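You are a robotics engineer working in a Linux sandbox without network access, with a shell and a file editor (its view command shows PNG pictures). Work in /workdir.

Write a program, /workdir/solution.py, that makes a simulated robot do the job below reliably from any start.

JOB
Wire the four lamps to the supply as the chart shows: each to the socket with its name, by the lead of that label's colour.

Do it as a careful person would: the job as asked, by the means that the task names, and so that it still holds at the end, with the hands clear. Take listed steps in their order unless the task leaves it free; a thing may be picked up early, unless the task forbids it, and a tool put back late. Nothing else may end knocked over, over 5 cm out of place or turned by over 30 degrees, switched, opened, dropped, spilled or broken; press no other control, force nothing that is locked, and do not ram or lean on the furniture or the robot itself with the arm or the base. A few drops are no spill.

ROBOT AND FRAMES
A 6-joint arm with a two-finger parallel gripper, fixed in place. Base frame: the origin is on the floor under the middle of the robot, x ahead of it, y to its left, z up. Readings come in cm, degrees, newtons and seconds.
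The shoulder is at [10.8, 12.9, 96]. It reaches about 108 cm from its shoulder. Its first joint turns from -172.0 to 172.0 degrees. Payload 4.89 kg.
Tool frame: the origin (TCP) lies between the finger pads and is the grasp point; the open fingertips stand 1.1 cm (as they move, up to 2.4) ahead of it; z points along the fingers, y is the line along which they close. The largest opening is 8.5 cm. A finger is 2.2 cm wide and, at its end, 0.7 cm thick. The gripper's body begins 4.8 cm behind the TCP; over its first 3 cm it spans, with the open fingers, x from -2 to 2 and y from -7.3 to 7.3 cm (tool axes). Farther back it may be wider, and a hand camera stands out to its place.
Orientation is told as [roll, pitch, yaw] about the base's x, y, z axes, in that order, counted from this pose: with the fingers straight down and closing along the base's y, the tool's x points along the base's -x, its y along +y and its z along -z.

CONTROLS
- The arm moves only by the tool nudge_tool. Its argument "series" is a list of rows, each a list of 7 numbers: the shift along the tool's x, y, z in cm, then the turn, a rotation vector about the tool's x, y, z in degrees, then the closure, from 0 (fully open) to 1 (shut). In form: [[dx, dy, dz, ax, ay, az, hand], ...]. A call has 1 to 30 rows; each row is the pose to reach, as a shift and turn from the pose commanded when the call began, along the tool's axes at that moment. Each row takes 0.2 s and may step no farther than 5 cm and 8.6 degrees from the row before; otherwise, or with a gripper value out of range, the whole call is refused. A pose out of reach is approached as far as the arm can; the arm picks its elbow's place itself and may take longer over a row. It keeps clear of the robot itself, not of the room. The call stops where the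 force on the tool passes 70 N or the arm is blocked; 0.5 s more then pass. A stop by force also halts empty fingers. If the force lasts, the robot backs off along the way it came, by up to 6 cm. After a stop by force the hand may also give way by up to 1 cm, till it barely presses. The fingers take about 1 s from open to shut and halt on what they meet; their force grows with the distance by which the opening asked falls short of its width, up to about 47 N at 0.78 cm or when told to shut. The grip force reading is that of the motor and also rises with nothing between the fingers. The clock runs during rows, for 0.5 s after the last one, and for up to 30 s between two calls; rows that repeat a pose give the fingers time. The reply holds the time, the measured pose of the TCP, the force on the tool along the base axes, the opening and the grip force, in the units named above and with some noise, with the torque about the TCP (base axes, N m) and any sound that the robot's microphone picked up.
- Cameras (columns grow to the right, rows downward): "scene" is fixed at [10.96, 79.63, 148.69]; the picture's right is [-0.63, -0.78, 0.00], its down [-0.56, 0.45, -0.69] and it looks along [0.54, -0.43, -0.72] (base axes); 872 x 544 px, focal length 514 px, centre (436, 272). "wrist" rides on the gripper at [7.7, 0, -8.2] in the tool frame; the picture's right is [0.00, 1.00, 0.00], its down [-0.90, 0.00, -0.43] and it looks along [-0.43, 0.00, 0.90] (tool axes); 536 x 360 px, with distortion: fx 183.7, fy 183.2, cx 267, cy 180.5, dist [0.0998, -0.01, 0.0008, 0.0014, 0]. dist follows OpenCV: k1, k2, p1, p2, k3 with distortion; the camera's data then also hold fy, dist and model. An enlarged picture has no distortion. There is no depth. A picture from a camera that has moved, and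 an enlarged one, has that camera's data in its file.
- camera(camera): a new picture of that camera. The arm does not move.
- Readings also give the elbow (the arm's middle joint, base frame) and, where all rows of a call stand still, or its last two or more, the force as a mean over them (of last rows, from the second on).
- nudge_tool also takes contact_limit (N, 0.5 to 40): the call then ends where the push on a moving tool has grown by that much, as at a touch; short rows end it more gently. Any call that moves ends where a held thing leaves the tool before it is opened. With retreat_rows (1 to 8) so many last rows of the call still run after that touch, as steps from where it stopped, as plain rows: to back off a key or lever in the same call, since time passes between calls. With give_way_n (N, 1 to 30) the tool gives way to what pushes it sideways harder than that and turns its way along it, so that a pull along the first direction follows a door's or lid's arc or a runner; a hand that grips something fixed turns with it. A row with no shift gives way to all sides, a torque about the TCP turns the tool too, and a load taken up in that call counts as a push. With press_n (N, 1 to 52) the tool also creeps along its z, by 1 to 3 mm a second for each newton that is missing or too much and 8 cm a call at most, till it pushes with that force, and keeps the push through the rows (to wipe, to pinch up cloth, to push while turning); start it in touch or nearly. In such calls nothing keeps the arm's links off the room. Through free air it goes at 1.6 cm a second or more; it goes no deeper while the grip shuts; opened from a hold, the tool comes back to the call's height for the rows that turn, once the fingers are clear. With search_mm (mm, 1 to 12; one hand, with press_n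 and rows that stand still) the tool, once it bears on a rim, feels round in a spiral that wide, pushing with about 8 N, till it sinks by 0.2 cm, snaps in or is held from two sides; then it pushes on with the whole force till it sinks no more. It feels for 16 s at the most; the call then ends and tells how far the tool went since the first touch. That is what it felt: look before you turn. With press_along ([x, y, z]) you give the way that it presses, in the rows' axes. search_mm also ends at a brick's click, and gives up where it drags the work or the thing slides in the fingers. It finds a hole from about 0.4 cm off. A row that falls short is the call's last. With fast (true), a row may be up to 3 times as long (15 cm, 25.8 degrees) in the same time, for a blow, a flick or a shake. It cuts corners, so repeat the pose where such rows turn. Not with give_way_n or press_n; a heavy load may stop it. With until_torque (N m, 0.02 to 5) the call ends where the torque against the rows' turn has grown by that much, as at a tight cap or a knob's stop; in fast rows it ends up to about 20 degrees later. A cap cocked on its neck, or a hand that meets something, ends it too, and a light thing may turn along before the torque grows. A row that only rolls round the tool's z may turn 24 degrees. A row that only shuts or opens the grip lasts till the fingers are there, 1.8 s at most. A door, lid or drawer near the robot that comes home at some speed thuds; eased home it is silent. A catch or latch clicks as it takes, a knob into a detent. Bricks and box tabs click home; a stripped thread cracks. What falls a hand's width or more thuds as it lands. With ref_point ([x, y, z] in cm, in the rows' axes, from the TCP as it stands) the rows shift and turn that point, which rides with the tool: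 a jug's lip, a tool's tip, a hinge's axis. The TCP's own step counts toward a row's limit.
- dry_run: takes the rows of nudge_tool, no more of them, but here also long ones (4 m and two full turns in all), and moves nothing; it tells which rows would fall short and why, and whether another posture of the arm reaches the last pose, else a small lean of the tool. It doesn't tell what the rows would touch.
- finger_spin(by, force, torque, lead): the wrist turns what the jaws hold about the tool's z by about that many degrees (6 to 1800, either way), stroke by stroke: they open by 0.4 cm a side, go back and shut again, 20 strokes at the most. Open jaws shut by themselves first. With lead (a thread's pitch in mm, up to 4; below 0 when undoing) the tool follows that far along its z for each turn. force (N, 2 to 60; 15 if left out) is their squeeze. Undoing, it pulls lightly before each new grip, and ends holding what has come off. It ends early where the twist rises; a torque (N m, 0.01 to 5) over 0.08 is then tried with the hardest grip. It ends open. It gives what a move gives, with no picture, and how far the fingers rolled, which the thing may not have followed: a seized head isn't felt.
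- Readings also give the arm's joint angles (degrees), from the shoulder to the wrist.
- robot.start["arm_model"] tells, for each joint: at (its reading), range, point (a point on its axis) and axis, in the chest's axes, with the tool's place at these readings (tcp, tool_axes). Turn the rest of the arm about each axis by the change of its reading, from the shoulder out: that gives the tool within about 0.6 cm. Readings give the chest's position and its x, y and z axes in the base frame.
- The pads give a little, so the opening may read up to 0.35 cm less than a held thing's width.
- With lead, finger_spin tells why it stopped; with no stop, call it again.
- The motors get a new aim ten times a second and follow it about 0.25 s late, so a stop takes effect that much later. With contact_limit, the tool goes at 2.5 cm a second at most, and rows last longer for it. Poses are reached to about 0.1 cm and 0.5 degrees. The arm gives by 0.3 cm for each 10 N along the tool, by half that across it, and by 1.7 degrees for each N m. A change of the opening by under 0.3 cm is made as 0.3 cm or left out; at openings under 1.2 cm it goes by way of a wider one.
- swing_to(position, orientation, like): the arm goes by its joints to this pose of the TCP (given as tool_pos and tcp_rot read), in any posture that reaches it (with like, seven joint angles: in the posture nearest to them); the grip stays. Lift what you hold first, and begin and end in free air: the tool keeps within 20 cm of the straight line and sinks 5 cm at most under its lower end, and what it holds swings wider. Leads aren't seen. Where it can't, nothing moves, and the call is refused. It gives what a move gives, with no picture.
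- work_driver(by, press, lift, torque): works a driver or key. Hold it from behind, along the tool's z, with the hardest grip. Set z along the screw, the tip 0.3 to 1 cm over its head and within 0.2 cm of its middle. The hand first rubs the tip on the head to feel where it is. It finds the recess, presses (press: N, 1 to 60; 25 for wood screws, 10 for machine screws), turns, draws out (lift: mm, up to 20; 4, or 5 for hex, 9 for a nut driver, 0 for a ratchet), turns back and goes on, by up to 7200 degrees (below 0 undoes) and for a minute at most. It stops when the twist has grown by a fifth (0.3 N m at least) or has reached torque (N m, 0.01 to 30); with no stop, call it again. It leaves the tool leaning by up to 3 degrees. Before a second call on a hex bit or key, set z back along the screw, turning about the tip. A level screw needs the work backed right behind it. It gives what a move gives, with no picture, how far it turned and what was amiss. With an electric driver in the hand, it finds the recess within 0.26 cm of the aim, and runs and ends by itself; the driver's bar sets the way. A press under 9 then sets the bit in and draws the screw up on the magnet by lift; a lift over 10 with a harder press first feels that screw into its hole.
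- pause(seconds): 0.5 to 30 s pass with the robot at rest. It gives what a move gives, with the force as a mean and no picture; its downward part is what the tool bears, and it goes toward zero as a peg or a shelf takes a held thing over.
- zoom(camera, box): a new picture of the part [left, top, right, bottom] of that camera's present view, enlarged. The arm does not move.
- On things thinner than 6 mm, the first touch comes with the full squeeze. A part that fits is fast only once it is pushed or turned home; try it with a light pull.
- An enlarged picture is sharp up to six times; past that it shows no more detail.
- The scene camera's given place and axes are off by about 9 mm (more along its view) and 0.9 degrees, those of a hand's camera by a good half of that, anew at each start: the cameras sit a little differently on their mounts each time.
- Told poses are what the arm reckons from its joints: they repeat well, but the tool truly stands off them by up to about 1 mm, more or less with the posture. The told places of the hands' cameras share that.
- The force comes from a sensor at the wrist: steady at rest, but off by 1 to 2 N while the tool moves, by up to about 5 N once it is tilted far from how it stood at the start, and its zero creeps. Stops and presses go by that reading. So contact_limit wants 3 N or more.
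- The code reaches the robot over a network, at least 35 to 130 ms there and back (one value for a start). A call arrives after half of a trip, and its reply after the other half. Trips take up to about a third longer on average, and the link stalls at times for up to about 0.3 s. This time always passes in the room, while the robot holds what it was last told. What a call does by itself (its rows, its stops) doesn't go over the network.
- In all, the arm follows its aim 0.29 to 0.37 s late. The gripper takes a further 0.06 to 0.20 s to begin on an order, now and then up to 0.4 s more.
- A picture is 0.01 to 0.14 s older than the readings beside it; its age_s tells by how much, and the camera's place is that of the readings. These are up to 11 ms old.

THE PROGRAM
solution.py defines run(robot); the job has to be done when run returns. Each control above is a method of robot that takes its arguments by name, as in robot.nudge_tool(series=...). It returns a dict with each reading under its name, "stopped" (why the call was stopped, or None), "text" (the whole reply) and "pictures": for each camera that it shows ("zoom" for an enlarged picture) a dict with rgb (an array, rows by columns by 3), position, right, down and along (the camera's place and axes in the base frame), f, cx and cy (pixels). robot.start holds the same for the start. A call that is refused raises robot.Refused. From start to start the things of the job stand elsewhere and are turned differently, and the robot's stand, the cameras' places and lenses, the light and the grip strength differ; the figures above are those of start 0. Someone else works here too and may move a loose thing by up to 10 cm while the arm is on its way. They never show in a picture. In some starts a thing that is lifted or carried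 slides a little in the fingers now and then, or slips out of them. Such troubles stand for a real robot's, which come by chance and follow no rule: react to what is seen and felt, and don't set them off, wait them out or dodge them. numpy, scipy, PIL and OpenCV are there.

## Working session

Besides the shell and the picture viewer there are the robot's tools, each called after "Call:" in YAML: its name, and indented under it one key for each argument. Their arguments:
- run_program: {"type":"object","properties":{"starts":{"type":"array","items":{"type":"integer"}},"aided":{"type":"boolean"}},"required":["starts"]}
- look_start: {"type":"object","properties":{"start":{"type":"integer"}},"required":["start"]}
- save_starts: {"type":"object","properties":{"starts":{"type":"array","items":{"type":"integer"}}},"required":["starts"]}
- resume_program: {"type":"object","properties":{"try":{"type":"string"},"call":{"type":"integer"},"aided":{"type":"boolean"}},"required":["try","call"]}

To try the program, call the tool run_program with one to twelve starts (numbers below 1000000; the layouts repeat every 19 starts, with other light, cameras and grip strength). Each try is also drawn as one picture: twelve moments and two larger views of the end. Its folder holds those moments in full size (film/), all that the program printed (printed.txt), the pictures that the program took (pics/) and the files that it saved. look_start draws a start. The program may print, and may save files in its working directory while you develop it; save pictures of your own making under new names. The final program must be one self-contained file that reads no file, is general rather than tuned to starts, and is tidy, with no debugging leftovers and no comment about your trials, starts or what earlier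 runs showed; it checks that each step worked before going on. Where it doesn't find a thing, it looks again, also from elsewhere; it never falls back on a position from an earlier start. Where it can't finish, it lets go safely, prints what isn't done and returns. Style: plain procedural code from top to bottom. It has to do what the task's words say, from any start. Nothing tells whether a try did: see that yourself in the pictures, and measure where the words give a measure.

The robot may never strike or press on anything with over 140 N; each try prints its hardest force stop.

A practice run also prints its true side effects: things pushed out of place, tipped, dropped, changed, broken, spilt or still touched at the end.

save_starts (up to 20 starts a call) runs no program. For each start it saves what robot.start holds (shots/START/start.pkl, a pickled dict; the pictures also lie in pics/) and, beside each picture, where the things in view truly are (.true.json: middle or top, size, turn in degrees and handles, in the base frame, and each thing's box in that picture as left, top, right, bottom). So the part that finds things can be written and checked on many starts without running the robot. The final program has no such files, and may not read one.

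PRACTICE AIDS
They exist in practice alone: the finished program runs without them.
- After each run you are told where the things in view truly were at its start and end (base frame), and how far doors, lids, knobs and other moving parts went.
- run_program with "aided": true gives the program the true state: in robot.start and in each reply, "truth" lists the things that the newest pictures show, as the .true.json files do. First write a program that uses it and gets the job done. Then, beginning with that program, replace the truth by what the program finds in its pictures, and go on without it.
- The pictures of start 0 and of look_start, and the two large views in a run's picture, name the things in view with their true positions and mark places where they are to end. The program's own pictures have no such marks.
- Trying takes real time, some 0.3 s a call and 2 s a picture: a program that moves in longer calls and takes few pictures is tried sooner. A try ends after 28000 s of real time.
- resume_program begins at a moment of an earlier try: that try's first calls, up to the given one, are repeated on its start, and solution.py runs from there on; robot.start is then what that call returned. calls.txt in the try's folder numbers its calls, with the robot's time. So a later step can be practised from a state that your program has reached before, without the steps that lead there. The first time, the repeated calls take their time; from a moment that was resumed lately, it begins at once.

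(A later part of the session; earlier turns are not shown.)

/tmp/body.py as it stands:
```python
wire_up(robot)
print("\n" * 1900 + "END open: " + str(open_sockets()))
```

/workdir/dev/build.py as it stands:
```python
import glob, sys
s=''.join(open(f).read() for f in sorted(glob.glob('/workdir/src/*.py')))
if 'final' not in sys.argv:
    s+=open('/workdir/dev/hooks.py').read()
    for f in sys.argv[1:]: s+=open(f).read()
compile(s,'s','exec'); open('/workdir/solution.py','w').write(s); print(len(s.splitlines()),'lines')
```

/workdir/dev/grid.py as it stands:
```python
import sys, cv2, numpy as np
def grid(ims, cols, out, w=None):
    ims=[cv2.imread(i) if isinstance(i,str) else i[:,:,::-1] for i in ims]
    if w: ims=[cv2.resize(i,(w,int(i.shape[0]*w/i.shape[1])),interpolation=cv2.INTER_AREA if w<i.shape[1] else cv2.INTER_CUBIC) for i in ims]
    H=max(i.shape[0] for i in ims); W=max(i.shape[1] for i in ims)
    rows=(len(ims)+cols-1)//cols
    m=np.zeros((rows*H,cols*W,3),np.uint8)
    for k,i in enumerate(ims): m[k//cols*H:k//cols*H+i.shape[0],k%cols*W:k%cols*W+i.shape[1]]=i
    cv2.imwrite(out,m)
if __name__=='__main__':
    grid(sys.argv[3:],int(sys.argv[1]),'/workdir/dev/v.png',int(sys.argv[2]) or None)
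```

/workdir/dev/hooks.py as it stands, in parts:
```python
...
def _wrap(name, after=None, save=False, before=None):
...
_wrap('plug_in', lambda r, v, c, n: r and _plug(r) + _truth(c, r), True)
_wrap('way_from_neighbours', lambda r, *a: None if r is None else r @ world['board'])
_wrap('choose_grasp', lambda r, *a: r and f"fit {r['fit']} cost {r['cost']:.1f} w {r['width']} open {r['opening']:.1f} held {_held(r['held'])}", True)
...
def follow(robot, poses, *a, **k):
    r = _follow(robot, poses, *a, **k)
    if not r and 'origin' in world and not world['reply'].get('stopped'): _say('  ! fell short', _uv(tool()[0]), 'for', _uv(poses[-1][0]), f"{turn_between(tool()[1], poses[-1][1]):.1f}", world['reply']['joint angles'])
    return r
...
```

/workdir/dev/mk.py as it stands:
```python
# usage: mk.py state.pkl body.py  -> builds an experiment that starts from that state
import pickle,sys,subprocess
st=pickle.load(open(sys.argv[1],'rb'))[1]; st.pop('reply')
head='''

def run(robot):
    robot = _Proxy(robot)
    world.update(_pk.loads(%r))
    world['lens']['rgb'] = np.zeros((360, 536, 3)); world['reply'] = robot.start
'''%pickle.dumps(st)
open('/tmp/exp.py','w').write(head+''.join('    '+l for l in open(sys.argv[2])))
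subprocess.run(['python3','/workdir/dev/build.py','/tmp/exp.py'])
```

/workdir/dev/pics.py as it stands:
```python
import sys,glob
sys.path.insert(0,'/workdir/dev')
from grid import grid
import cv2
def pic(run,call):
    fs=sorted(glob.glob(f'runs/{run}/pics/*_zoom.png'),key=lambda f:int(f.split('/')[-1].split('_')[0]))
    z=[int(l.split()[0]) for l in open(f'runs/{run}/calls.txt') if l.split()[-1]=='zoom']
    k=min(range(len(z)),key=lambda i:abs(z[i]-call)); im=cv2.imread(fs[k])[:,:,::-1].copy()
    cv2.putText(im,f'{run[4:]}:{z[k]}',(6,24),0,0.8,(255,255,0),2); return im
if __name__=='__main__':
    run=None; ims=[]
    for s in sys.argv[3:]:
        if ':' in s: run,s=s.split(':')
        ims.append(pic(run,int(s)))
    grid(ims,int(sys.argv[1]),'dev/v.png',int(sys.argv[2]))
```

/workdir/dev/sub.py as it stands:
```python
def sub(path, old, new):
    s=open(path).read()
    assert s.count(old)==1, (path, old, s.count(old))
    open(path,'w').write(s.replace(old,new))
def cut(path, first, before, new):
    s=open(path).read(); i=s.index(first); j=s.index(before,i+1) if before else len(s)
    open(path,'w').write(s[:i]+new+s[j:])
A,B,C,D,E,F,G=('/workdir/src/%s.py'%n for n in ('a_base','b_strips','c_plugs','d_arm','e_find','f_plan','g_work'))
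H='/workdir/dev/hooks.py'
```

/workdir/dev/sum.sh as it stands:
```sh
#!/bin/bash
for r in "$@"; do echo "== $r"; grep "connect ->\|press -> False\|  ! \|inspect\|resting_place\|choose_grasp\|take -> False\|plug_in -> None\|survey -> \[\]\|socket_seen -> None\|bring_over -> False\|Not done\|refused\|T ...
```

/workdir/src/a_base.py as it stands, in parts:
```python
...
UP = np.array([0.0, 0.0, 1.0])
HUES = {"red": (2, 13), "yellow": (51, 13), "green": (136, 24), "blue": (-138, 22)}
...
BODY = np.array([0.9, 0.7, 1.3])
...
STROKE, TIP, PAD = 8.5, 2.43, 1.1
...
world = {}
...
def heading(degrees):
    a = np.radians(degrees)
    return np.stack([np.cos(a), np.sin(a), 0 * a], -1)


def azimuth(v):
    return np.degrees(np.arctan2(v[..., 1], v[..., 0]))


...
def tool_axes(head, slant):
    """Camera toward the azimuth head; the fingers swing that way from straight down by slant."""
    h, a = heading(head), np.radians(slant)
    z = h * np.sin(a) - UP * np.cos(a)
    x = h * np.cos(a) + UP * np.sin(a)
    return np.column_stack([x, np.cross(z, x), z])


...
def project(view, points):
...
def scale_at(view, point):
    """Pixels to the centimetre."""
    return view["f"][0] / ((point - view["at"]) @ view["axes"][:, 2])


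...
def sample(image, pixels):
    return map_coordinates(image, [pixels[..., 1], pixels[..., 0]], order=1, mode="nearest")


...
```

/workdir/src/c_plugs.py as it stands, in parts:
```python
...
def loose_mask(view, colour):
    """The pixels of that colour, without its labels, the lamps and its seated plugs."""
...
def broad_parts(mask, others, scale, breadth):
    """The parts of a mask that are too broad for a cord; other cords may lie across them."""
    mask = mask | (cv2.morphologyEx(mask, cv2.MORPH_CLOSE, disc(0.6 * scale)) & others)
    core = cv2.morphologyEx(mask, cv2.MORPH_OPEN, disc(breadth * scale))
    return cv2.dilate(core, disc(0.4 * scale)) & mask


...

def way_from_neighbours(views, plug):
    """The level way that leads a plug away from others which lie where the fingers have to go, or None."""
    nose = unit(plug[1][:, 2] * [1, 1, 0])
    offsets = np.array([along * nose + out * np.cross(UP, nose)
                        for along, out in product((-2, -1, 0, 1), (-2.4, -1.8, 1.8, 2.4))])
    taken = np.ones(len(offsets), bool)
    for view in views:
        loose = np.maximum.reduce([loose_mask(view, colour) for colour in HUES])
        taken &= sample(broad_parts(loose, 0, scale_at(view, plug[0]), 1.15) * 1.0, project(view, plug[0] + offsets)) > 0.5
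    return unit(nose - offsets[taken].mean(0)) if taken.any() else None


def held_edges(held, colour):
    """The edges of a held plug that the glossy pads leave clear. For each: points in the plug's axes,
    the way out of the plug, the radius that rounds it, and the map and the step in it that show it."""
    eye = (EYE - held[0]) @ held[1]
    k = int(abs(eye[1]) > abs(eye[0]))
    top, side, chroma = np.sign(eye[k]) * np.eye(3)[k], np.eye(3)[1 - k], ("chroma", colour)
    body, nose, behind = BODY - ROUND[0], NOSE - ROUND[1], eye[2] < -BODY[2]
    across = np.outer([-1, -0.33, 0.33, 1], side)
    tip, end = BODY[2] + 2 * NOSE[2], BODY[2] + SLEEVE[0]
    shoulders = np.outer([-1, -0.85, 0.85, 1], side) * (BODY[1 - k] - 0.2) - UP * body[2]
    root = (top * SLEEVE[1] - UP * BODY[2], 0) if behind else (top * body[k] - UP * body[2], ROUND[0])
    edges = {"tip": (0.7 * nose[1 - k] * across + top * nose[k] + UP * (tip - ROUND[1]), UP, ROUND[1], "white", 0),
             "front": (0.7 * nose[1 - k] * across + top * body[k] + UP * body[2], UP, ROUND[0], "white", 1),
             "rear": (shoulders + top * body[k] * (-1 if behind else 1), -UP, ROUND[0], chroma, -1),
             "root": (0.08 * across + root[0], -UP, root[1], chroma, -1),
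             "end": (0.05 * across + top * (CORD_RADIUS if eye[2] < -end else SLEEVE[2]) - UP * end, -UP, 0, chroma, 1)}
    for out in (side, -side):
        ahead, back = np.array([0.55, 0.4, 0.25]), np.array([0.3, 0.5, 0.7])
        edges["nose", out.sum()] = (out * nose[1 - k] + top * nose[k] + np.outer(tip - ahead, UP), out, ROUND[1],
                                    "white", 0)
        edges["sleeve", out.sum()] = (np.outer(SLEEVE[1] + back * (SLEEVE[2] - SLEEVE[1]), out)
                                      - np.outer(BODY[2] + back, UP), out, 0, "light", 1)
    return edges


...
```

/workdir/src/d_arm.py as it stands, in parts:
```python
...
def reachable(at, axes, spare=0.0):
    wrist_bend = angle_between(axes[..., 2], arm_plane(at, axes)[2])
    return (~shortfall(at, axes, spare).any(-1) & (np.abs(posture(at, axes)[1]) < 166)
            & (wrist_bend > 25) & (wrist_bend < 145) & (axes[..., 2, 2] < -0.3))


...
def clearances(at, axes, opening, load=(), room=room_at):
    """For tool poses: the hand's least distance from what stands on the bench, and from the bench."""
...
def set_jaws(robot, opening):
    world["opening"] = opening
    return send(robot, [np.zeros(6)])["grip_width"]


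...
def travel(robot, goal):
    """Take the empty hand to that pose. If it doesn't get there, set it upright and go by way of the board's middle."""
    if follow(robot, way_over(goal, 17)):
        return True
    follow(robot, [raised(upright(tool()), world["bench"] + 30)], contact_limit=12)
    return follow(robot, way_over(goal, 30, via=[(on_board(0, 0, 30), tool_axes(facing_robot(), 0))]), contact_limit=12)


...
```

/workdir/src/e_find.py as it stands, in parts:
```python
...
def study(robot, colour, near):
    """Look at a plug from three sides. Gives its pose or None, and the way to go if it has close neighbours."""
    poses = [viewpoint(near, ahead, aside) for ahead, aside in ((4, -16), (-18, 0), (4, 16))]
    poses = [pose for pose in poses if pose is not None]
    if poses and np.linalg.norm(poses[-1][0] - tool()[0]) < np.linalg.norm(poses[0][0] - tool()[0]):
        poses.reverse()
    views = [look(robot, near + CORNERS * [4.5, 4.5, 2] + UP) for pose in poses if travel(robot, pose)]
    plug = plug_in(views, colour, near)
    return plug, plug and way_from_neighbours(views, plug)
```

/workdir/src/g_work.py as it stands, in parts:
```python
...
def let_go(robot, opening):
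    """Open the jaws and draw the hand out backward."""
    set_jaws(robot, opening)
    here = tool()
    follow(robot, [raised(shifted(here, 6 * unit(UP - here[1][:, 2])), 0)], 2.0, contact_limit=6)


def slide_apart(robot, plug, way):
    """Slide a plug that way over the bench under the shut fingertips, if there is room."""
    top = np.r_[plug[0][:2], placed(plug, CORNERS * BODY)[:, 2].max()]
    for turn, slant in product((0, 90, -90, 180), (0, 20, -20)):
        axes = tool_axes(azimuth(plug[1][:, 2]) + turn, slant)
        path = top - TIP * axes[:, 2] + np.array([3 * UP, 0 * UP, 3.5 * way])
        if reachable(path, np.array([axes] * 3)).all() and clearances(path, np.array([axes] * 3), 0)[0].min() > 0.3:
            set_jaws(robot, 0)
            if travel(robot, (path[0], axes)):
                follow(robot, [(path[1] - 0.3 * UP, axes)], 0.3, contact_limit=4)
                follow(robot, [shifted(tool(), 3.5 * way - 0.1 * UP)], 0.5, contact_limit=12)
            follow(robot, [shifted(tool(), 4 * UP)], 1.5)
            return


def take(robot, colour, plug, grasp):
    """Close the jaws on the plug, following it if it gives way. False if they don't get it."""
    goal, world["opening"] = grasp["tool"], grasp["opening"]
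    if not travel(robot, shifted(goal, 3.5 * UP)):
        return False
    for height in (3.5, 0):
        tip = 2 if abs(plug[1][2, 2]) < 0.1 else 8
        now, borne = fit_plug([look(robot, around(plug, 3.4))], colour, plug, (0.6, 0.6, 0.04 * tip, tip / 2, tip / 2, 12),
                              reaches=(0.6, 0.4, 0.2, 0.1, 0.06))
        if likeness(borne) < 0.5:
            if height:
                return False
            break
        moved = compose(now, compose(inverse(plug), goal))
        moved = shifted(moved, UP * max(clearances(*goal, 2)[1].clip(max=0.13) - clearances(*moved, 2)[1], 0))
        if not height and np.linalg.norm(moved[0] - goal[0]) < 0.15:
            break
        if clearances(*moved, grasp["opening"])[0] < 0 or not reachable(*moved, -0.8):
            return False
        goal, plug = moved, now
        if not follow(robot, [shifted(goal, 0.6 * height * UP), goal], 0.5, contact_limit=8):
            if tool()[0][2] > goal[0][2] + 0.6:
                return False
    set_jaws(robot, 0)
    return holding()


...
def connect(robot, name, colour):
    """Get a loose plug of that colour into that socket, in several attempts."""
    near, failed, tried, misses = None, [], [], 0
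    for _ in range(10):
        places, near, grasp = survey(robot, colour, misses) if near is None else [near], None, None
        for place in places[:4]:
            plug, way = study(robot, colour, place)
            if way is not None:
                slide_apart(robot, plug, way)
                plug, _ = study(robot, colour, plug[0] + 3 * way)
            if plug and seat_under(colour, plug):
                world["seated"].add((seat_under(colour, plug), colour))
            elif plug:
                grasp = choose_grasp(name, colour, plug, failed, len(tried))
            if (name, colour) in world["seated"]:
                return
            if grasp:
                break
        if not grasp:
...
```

```bash
cd /workdir; dev/sum.sh 025_start10; grep -n "way_from\|survey" runs/025_start10/printed.txt | cut -c1-150
```

```text
== 025_start10
[ 13] ! row 4: LIMIT None F [0.4, 1.2, 2.3] w 0.0 at [-33.63 12.28 3.65] [ 20] fit True cost 1.5 w 1.8 a 54.0 [ 23] ! row 8: LIMIT None F [0.8, 0.3, 4.2] w 3.4 at [-31.74 11.16 3.52] [ 23] take -> False width 3.4 [ 35] ! row 12: LIMIT None F [1.4, 0.3, 0.5] w 0.0 at [-33.55 11.72 3.66] [ 43] fit True cost 1.7 w 1.8 a 54.0 [ 46] ! row 8: LIMIT None F [1.9, 1.0, 4.5] w 3.4 at [-31.91 10.88 3.52] [ 46] take -> False width 3.4 [ 66] fit True cost 1.7 w 1.8 a 54.0 [ 69] ! row 8: LIMIT None F [1.4, 1.2, 3.4] w 3.4 at [-31.83 11.77 3.55] [ 69] take -> False width 3.4 [ 82] ! row 4: LIMIT None F [0.4, -0.1, 3.1] w 0.0 at [-33.6 12.46 3.66] [ 89] fit False cost 0.0 w 1.8 a 10.0 [ 92] ! row 7: LIMIT None F [1.5, 0.2, 1.0] w 3.4 at [-32.84 11.8 3.8 ] [ 92] take -> False width 3.4 [ 104] ! row 12: LIMIT None F [1.4, 0.7, 0.5] w 0.0 at [-33.54 12.01 3.67] [ 112] fit False cost 1.2 w 1.8 a 170.0 [ 115] ! row 7: LIMIT None F [0.8, 1.3,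 1.2] w 3.4 at [-33.12 11.89 3.75] [ 115] take -> False width 3.4 [ 127] ! row 12: LIMIT None F [0.9, 0.8, 0.2] w 0.0 at [-33.64 12.08 3.67] [ 135] fit False cost 1.2 w 1.8 a 10.0 [ 138] ! row 8: LIMIT None F [0.8, 0.6, 1.9] w 3.4 at [-33. 11.98 3.75] [ 138] take -> False width 3.4 [ 150] ! row 12: LIMIT None F [1.2, 0.4, 0.5] w 0.0 at [-33.62 12.23 3.64] [ 158] fit False cost 1.2 w 1.8 a 10.0 [ 161] ! row 8: LIMIT None F [1.2, 0.3, 1.8] w 3.4 at [-32.9 12.26 3.69] [ 161] take -> False width 3.4 [ 173] ! row 12: LIMIT None F [0.7, 0.5, 0.3] w 0.0 at [-33.61 12.32 3.65] [ 181] fit False cost 1.7 w 1.8 a -10.0 [ 184] ! row 8: LIMIT None F [0.8, 0.4, 0.4] w 3.4 at [-33.87 12.6 3.59] [ 184] take -> False width 3.4 [ 197] ! row 3: LIMIT None F [0.5, 1.4, 2.9] w 0.0 at [-33.7 12.63 3.66] [ 204] fit False cost 1.7 w 1.8 a 30.0 [ 207] ! row 8: LIMIT None F [1.7, 0.5, 3.0] w 3.4 at [-32.32 12.07 3.83] [ 207] take -> False width 3.4 [ 219] ! row 13: LIMIT None F [1.1, 0.3, 0.5] w 0.0 at [-33.57 12.34 3.65] [ 227] fit False cost 2.4 w 1.8 a 170.0 [ 230] ! row 8: LIMIT None F [1.7, 0.4, 1.8] w 3.4 at [-33.18 12.23 3.72] [ 230] take -> False width 3.4 [ 233] = supply blue False 
[ 245] ! row 12: LIMIT None F [0.8, 0.2, 0.6] w 0.0 at [-33.68 12.53 3.65] [ 253] fit True cost 1.7 w 1.8 a 54.0 [ 256] ! row 8: LIMIT None F [0.3, 0.8, 4.0] w 3.4 at [-31.83 12.29 3.51] [ 256] take -> False width 3.4 [ 269] ! row 5: LIMIT None F [1.5, 1.0, 2.2] w 0.0 at [-34.02 13.56 3.65] [ 276] fit False cost 0.0 w 1.8 a 10.0 [ 279] ! row 7: LIMIT None F [1.8, 0.5, 1.7] w 3.4 at [-33.05 12.45 3.74] [ 279] take -> False width 3.4 [ 291] ! row 13: LIMIT None F [1.3, 0.5, 1.0] w 0.0 at [-33.6 12.61 3.66] [ 299] fit False cost 1.2 w 1.8 a 170.0 [ 302] ! row 7: LIMIT None F [2.0, 0.0, 1.5] w 3.4 at [-33.1 12.36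 3.77] [ 302] take -> False width 3.4 [ 314] ! row 13: LIMIT None F [1.0, 0.7, 0.1] w 0.0 at [-33.67 12.61 3.66] [ 315] ! row 4: LIMIT None F [1.1, 0.3, 0.9] w 0.0 at [-33.95 13.35 3.66] [ 322] fit False cost 1.2 w 1.8 a 10.0 [ 325] ! row 8: LIMIT None F [1.8, 0.9, 1.3] w 3.4 at [-33. 12.38 3.74] [ 325] take -> False width 3.4 [ 337] ! row 12: LIMIT None F [1.2, 1.8, 0.4] w 0.0 at [-33.69 12.63 3.66] [ 345] fit False cost 1.2 w 1.8 a 10.0 [ 348] ! row 8: LIMIT None F [0.9, 1.0, 1.5] w 3.4 at [-33.03 12.77 3.7 ] [ 348] take -> False width 3.4 [ 368] fit False cost 1.7 w 1.8 a -10.0 [ 371] ! row 8: LIMIT None F [0.8, 0.9, -0.1] w 3.4 at [-33.98 13.18 3.4 ] [ 371] take -> False width 3.4 [ 383] ! row 13: LIMIT None F [1.4, 1.2, 0.4] w 0.0 at [-33.68 12.97 3.65] [ 391] fit False cost 1.7 w 1.8 a 30.0 [ 394] ! row 7: LIMIT None F [1.3, 1.1, 2.5] w 3.4 at [-32.38 12.66 3.8 ] [ 394] take -> False width 3.4 [ 407] ! row 4: LIMIT None F [0.5, 3.5, 2.8] w 0.0 at [-33.95 13.59 3.68] [ 414] fit False cost 2.4 w 1.8 a 170.0 [ 417] ! row 8: LIMIT None F [1.4, 1.6, 0.8] w 3.4 at [-33.28 12.81 3.76] [ 417] take -> False width 3.4 [ 430] ! row 4: LIMIT None F [1.3, 2.6, 2.4] w 0.0 at [-33.91 13.63 3.67] [ 437] fit False cost 2.4 w 1.8 a 170.0 [ 440] ! row 8: LIMIT None F [1.9, 0.9, 1.2] w 3.4 at [-33.12 12.96 3.73] [ 440] take -> False width 3.4 [ 452] ! row 12: LIMIT None F [1.0, 1.9, 1.1] w 0.0 at [-33.7 13.14 3.64] [ 460] fit False cost 2.9 w 1.8 a -170.0 [ 463] ! row 9: LIMIT None F [0.7, 1.4, -0.4] w 3.4 at [-34.04 13.3 2.93] [ 466] rest [-39. 3. 0.76] head -75 [ 468] ! row 5: LIMIT None F [1.3, 1.2, 0.1] w 1.8 at [-39.22 2.9 2.93] [ 471] = supply blue False 
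[ 480] fit True cost 0.7 w 1.4 a 60.0 [ 520] = lamp blue True 
[ 529] fit True cost 0.1 w 1.8 a 60.0 [ 563] = supply blue True 
[ 572] inspect -> open [] 
2:[   3  595.9] survey -> [[-28.1, 10.6], [-30.8, 10.6], [-34.1, 10.7]] 
4:[   9  602.8] way_from_neighbours -> [-0.1   0.99  0.  ] 
7:[  20  625.7] way_from_neighbours -> [-0.08  1.    0.  ] 
13:[  32  650.6] way_from_neighbours -> [-0.1  1.   0. ] 
16:[  43  676.1] way_from_neighbours -> [-0.07  1.    0.  ] 
22:[  55  700.4] way_from_neighbours -> [-0.08  1.    0.  ] 
24:[  66  726.7] way_from_neighbours -> [-0.12  0.99  0.  ] 
30:[  78  750.3] way_from_neighbours -> [-0.13  0.99  0.  ] 
33:[  89  773.2] way_from_neighbours -> [-0.12  0.99  0.  ] 
39:[ 101  796.2] way_from_neighbours -> [-0.14  0.99  0.  ] 
42:[ 112  819.2] way_from_neighbours -> [-0.11  0.99  0.  ] 
48:[ 124  837.8] way_from_neighbours -> [-0.12  0.99  0.  ] 
51:[ 135  861.7] way_from_neighbours -> [-0.2   0.98  0.  ] 
57:[ 147  885.2] way_from_neighbours -> [-0.2   0.98  0.  ] 
60:[ 158  909.5] way_from_neighbours -> [-0.33  0.94  0.  ] 
66:[ 170  931.4] way_from_neighbours -> [-0.33  0.94  0.  ] 
69:[ 181  955.8] way_from_neighbours -> [-0.33  0.94  0.  ] 
75:[ 193  978.6] way_from_neighbours -> [-0.34  0.94  0.  ] 
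78:[ 204 1000.9] way_from_neighbours -> [-0.34  0.94  0.  ] 
84:[ 216 1024.5] way_from_neighbours -> [-0.34  0.94  0.  ] 
87:[ 227 1048.8] way_from_neighbours -> [-0.34  0.94  0.  ] 
94:[ 236 1063.8] survey -> [[-27.6, 11.0], [-30.0, 11.0], [-34.3, 9.8], [-33.8, 12.6]] 
96:[ 242 1070.8] way_from_neighbours -> [-0.34  0.94  0.  ] 
99:[ 253 1094.2] way_from_neighbours -> [-0.33  0.94  0.  ] 
105:[ 265 1117.0] way_from_neighbours -> [-0.33  0.94  0.  ] 
108:[ 276 1139.6] way_from_neighbours -> [-0.32  0.95  0.  ] 
114:[ 288 1161.8] way_from_neighbours -> [-0.32  0.95  0.  ] 
117:[ 299 1186.0] way_from_neighbours -> [-0.32  0.95  0.  ] 
123:[ 311 1204.7] way_from_neighbours -> [-0.32  0.95  0.  ] 
127:[ 322 1228.0] way_from_neighbours -> [-0.32  0.95  0.  ] 
133:[ 334 1251.9] way_from_neighbours -> [-0.32  0.95  0.  ] 
136:[ 345 1276.1] way_from_neighbours -> [-0.32  0.95  0.  ] 
142:[ 357 1298.8] way_from_neighbours -> [-0.32  0.95  0.  ] 
144:[ 368 1324.5] way_from_neighbours -> [-0.37  0.93  0.  ] 
150:[ 380 1347.6] way_from_neighbours -> [-0.37  0.93  0.  ] 
153:[ 391 1372.6] way_from_neighbours -> [-0.36  0.93  0.  ] 
159:[ 403 1395.9] way_from_neighbours -> [-0.36  0.93  0.  ] 
162:[ 414 1418.9] way_from_neighbours -> [-0.36  0.93  0.  ] 
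168:[ 426 1437.9] way_from_neighbours -> [-0.36  0.93  0.  ] 
171:[ 437 1460.7] way_from_neighbours -> [-0.36  0.93  0.  ] 
177:[ 449 1480.5] way_from_neighbours -> [-0.36  0.93  0.  ] 
180:[ 460 1504.9] way_from_neighbours -> [-0.34  0.94  0.  ] 
190:[ 474 1536.6] survey -> [[-27.7, 6.4], [-34.1, 5.8], [-38.2, 3.2]] 
192:[ 480 1543.4] way_from_neighbours -> None 
223:[ 523 1652.8] survey -> [[0.8, -6.8], [-1.5, 6.1]] 
225:[ 529 1660.4] way_from_neighbours -> None 
```

View /workdir/runs/025_start10/film.png

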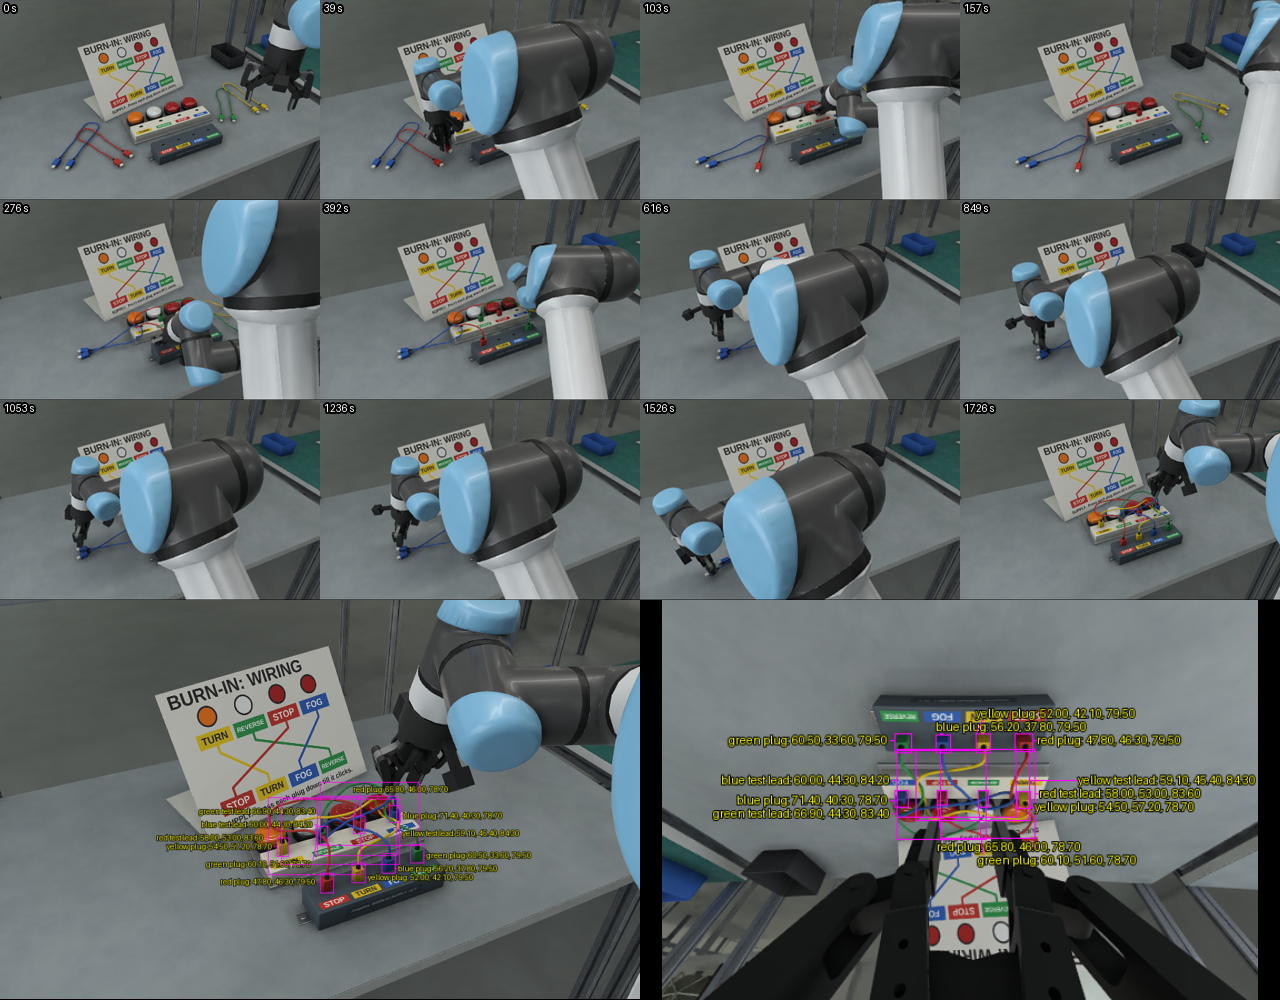

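```bash
cd /workdir && python3 - <<'E'
exec(open('/workdir/dev/sub.py').read())
cut(C,'def way_from_neighbours(','def held_edges(','''def level_axes(plug):
    """The level ways along a lying plug and across it, as rows."""
    return heading(azimuth(plug[1][:, 2]) + np.array([0, 90]))


def neighbours(views, plug):
    """The spots beside a plug, told along and across it, at which all the pictures show another plug's body."""
    spots = np.array(list(product(np.arange(-3, 3.1, 0.5), (-2.4, -1.9, -1.4, 1.4, 1.9, 2.4))))
    for view in views:
        loose = np.maximum.reduce([loose_mask(view, colour) for colour in HUES])
        bodies = broad_parts(loose, 0, scale_at(view, plug[0]), 1.15).astype(float)
        spots = spots[sample(bodies, project(view, plug[0] + spots @ level_axes(plug))) > 0.5]
    return spots


''')
sub(E,'''Gives its pose or None, and the way to go if it has close neighbours."""''','''Gives its pose or None, and the spots beside it that other plugs take up."""''')
sub(E,'plug and way_from_neighbours(views, plug)','plug and neighbours(views, plug)')
cut(G,'def slide_apart(','def take(','''def draw_apart(robot, plug, taken):
    """If other plugs lie where the fingers have to go, pinch this one by its nose or its sleeve and draw it
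    away from them. Gives the shift, or None."""
    along, across = taken.T
    blocking = (np.abs(across) > 1.5) & (along > -2.2) & (along < 1.2)
    if not blocking.any():
        return None
    end = -1 if np.any((along > 1.4) & (np.abs(across) < 1.5)) else 1
    pinch = plug[0] + end * (BODY[2] + PAD + 0.2) * plug[1][:, 2]
    pinch[2] = max(pinch[2] - 0.6, world["bench"] + 0.2)
    for aside, turn in product((3.5, 0), (0, 180)):
        shift = np.array([4.5 - aside, -aside * np.sign(across[blocking]).mean()]) @ level_axes(plug)
        axes = tool_axes(azimuth(plug[1][:, 2]) + turn, 0)
        at = pinch + TIP * UP + np.array([3 * UP, 0 * UP, 0.4 * UP, shift + 0.4 * UP, shift])
        every = np.array([axes] * len(at))
        if reachable(at, every).all() and clearances(at, every, 1.8)[0].min() > 0.3:
            world["opening"] = 1.8
            if travel(robot, (at[0], axes)):
                follow(robot, [(at[1], axes)], 0.5, contact_limit=6)
                set_jaws(robot, 0)
                follow(robot, list(zip(at, every))[2:], 1.0, contact_limit=10)
                let_go(robot, 1.8)
            return shift
    return None


''')
sub(G,'''            plug, way = study(robot, colour, place)
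            if way is not None:
                slide_apart(robot, plug, way)
                plug, _ = study(robot, colour, plug[0] + 3 * way)
''','''            plug, taken = study(robot, colour, place)
            if plug and (shift := draw_apart(robot, plug, taken)) is not None:
                plug, _ = study(robot, colour, plug[0] + shift)
''')
sub(H,'''_wrap('way_from_neighbours', lambda r, *a: None if r is None else r @ world['board'])''','''_wrap('draw_apart', lambda r, _, p, t: None if r is None else f"APART {r @ world['board']} {t.tolist()}")''')
sub('/workdir/dev/sum.sh','inspect\\|resting','inspect\\|APART\\|resting')
E
python3 dev/mk.py runs/023_start10/d0436_connect.pkl /tmp/body.py
```

```text
1613 lines
```

Call:
resume_program:
  try: "023_start10"
  call: 316
  aided: true

```text
start 10: the program ran to its end; ended at 814 s after 107 calls; force stops 0; side effects: none; picture: runs/026_start10/film.png
truly, at the start (base frame, cm): blue test lead middle [44.1, 76.4, 74.4]; blue plug middle [30.9, 77.7, 74.7], turned -84.0 degrees; blue plug middle [32.1, 73.1, 74.7], turned -87.0 degrees; red test lead middle [44.2, 70.2, 74.5]; red plug middle [38.0, 58.8, 74.7], turned -19.0 degrees; red plug middle [42.7, 57.5, 74.7], turned -18.0 degrees; green test lead middle [86.4, 31.4, 74.4]; green plug middle [73.4, 30.4, 74.7], turned -80.0 degrees; green plug middle [75.0, 26.0, 74.7], turned -73.0 degrees; yellow test lead middle [93.7, 25.8, 74.4]; yellow plug middle [83.6, 18.1, 74.7], turned -45.0 degrees; yellow plug middle [87.0, 14.8, 74.7], turned -42.0 degrees
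truly, at the end (base frame, cm): blue test lead middle [58.1, 42.1, 83.4]; blue plug middle [56.3, 37.8, 79.5], turned 135.0 degrees; blue plug middle [71.4, 40.3, 78.7], turned 135.0 degrees; red test lead middle [57.9, 53.3, 83.2]; red plug middle [47.8, 46.3, 79.5], turned -45.0 degrees; red plug middle [65.8, 46.0, 78.7], turned -44.0 degrees; green test lead middle [66.7, 44.4, 82.3]; green plug middle [60.1, 51.6, 78.7], turned -47.0 degrees; green plug middle [60.5, 33.6, 79.5], turned -44.0 degrees; yellow test lead middle [59.1, 45.1, 83.9]; yellow plug middle [52.0, 42.1, 79.5], turned -47.0 degrees; yellow plug middle [54.5, 57.2, 78.7], turned -45.0 degrees
.2  -0.06  0.09] tilt 1
[ 103  811.2]     fit 103 moved [0.04 0.01 0.05] 0.9deg [0.93 0.5  1.  ]  | err [-0.24  0.07  0.12] tilt 1
[ 104  811.2]     fit 104 moved [-0.01 -0.01  0.08] 0.6deg [1. 0. 1.]  | err [-0.31 -0.06  0.18] tilt 1
[ 105  811.2]     fit 105 moved [-0.04 -0.    0.05] 1.0deg [1. 0. 1.]  | err [-0.28 -0.07  0.15] tilt 1
[ 106  811.2]     fit 106 moved [ 0.04 -0.02  0.07] 1.1deg [1. 0. 1.]  | err [-0.24 -0.03  0.17] tilt 1
[ 107  811.2]     fit 107 moved [ 0.   -0.03  0.1 ] 0.9deg [1. 0. 1.]  | err [-0.22 -0.06  0.2 ] tilt 1
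[ 107  811.2] inspect -> open [] (2.3s)












































































































































































































































































































































































































































































































































































































































































































































































































































































































































































































































































































































































































































































































































































































































































































































































































































































































































































































































































































































































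END open: []
```

```bash
cd /workdir; dev/sum.sh 026_start10; python3 dev/pics.py 3 640 026_start10:9 16 22 64 66 102
```

```text
== 026_start10
[ 16] draw_apart -> APART [-0.08 3.64 0. ] [[-1.0, 2.4], [-0.5, 1.4], [-0.5, 1.9], [-0.5, 2.4], [0.0, 1.4], [0.0, [ 22] fit True cost 1.7 w 1.8 a 54.0 [ 56] = supply blue True 
[ 65] fit True cost 1.2 w 1.4 a 54.0 [ 98] = lamp blue True 
[ 107] inspect -> open [] Traceback (most recent call last):
  File "/workdir/dev/pics.py", line 14, in <module>
    ims.append(pic(run,int(s)))
               ~~~^^^^^^^^^^^^
  File "/workdir/dev/pics.py", line 8, in pic
    k=min(range(len(z)),key=lambda i:abs(z[i]-call)); im=cv2.imread(fs[k])[:,:,::-1].copy()
                                                                    ~~^^^
IndexError: list index out of range
```

View /workdir/dev/v.png

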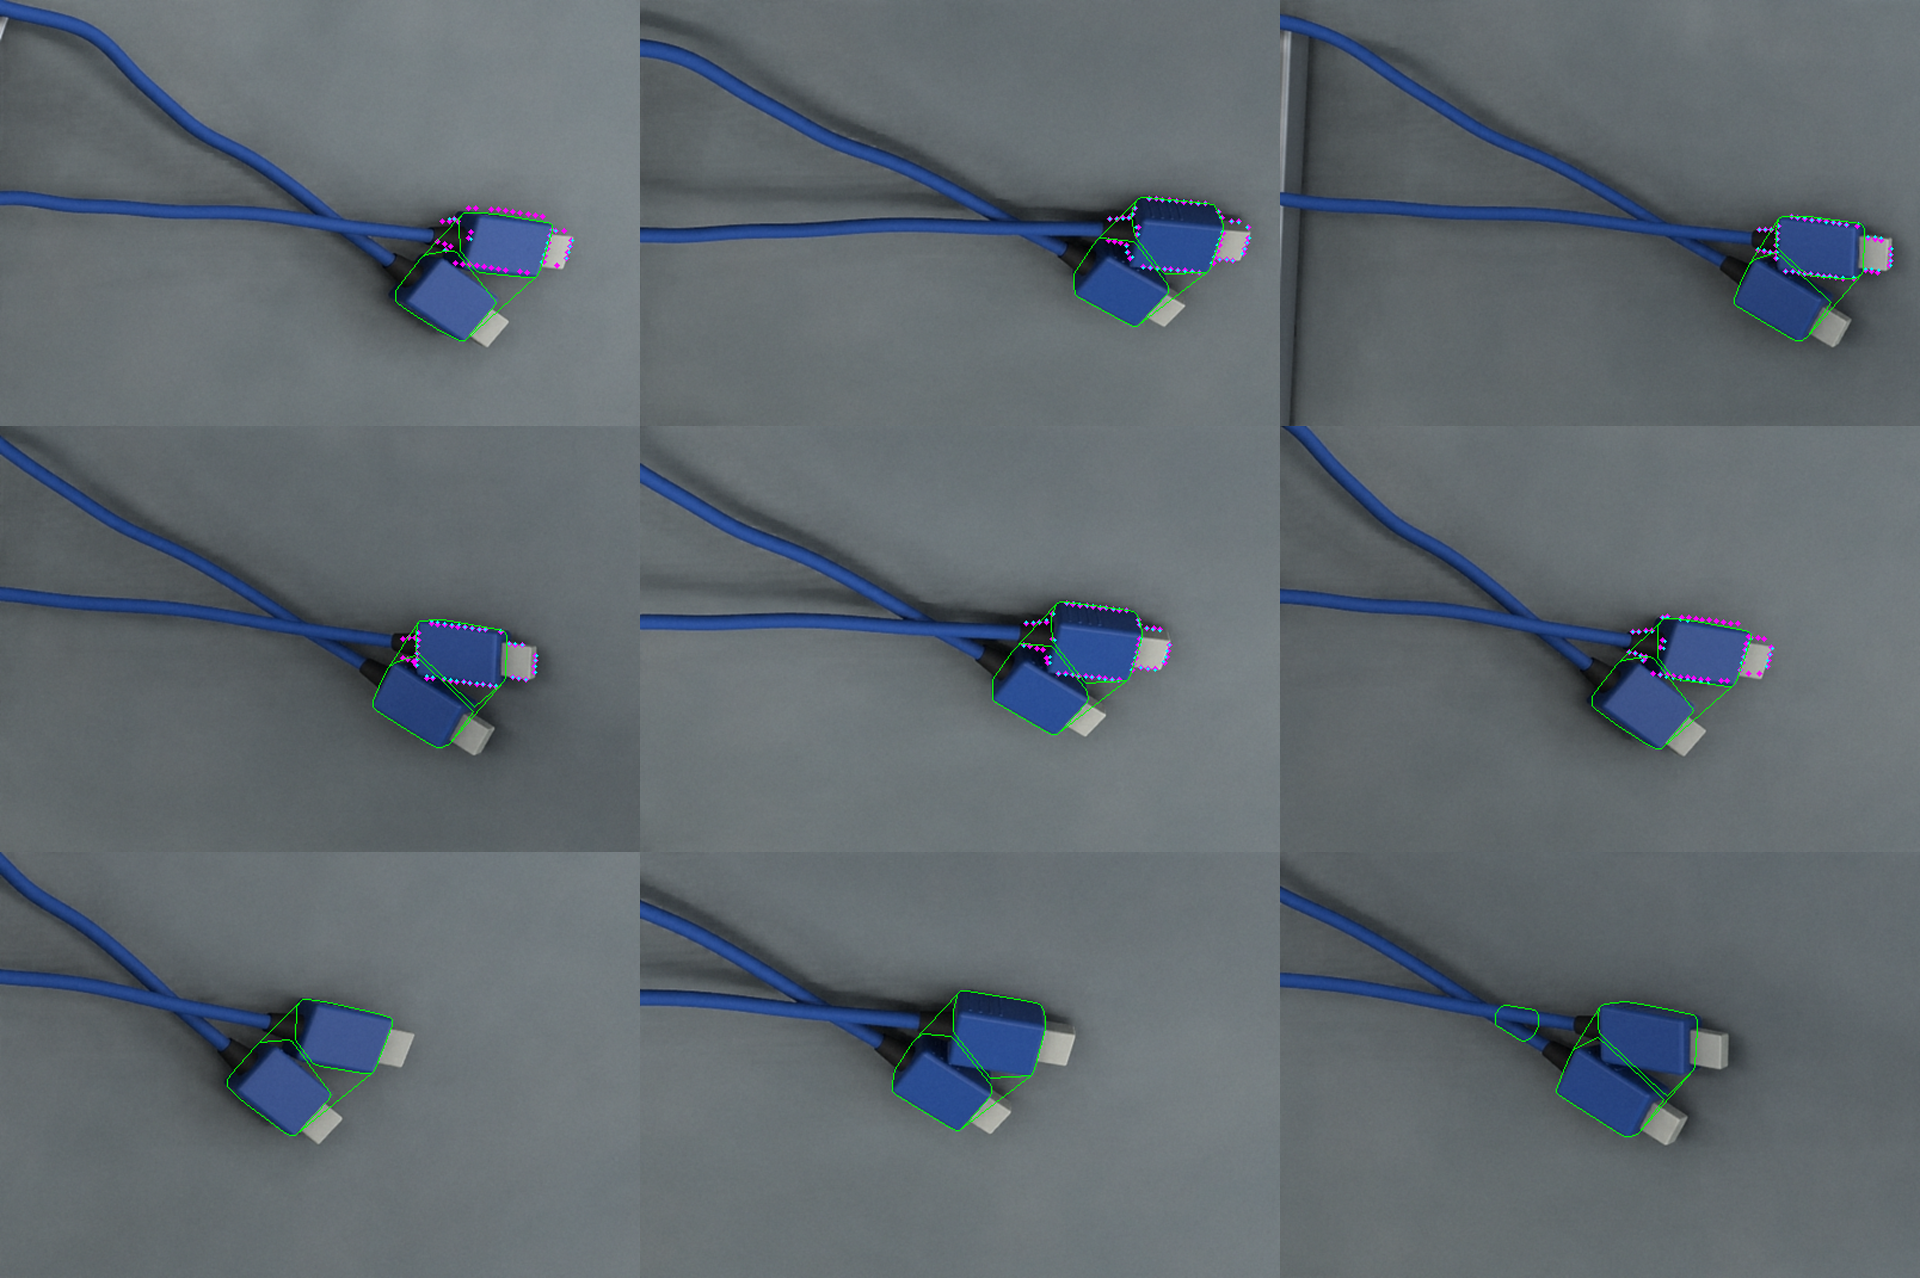

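```bash
cd /workdir && python3 dev/build.py
```

```text
1605 lines
```

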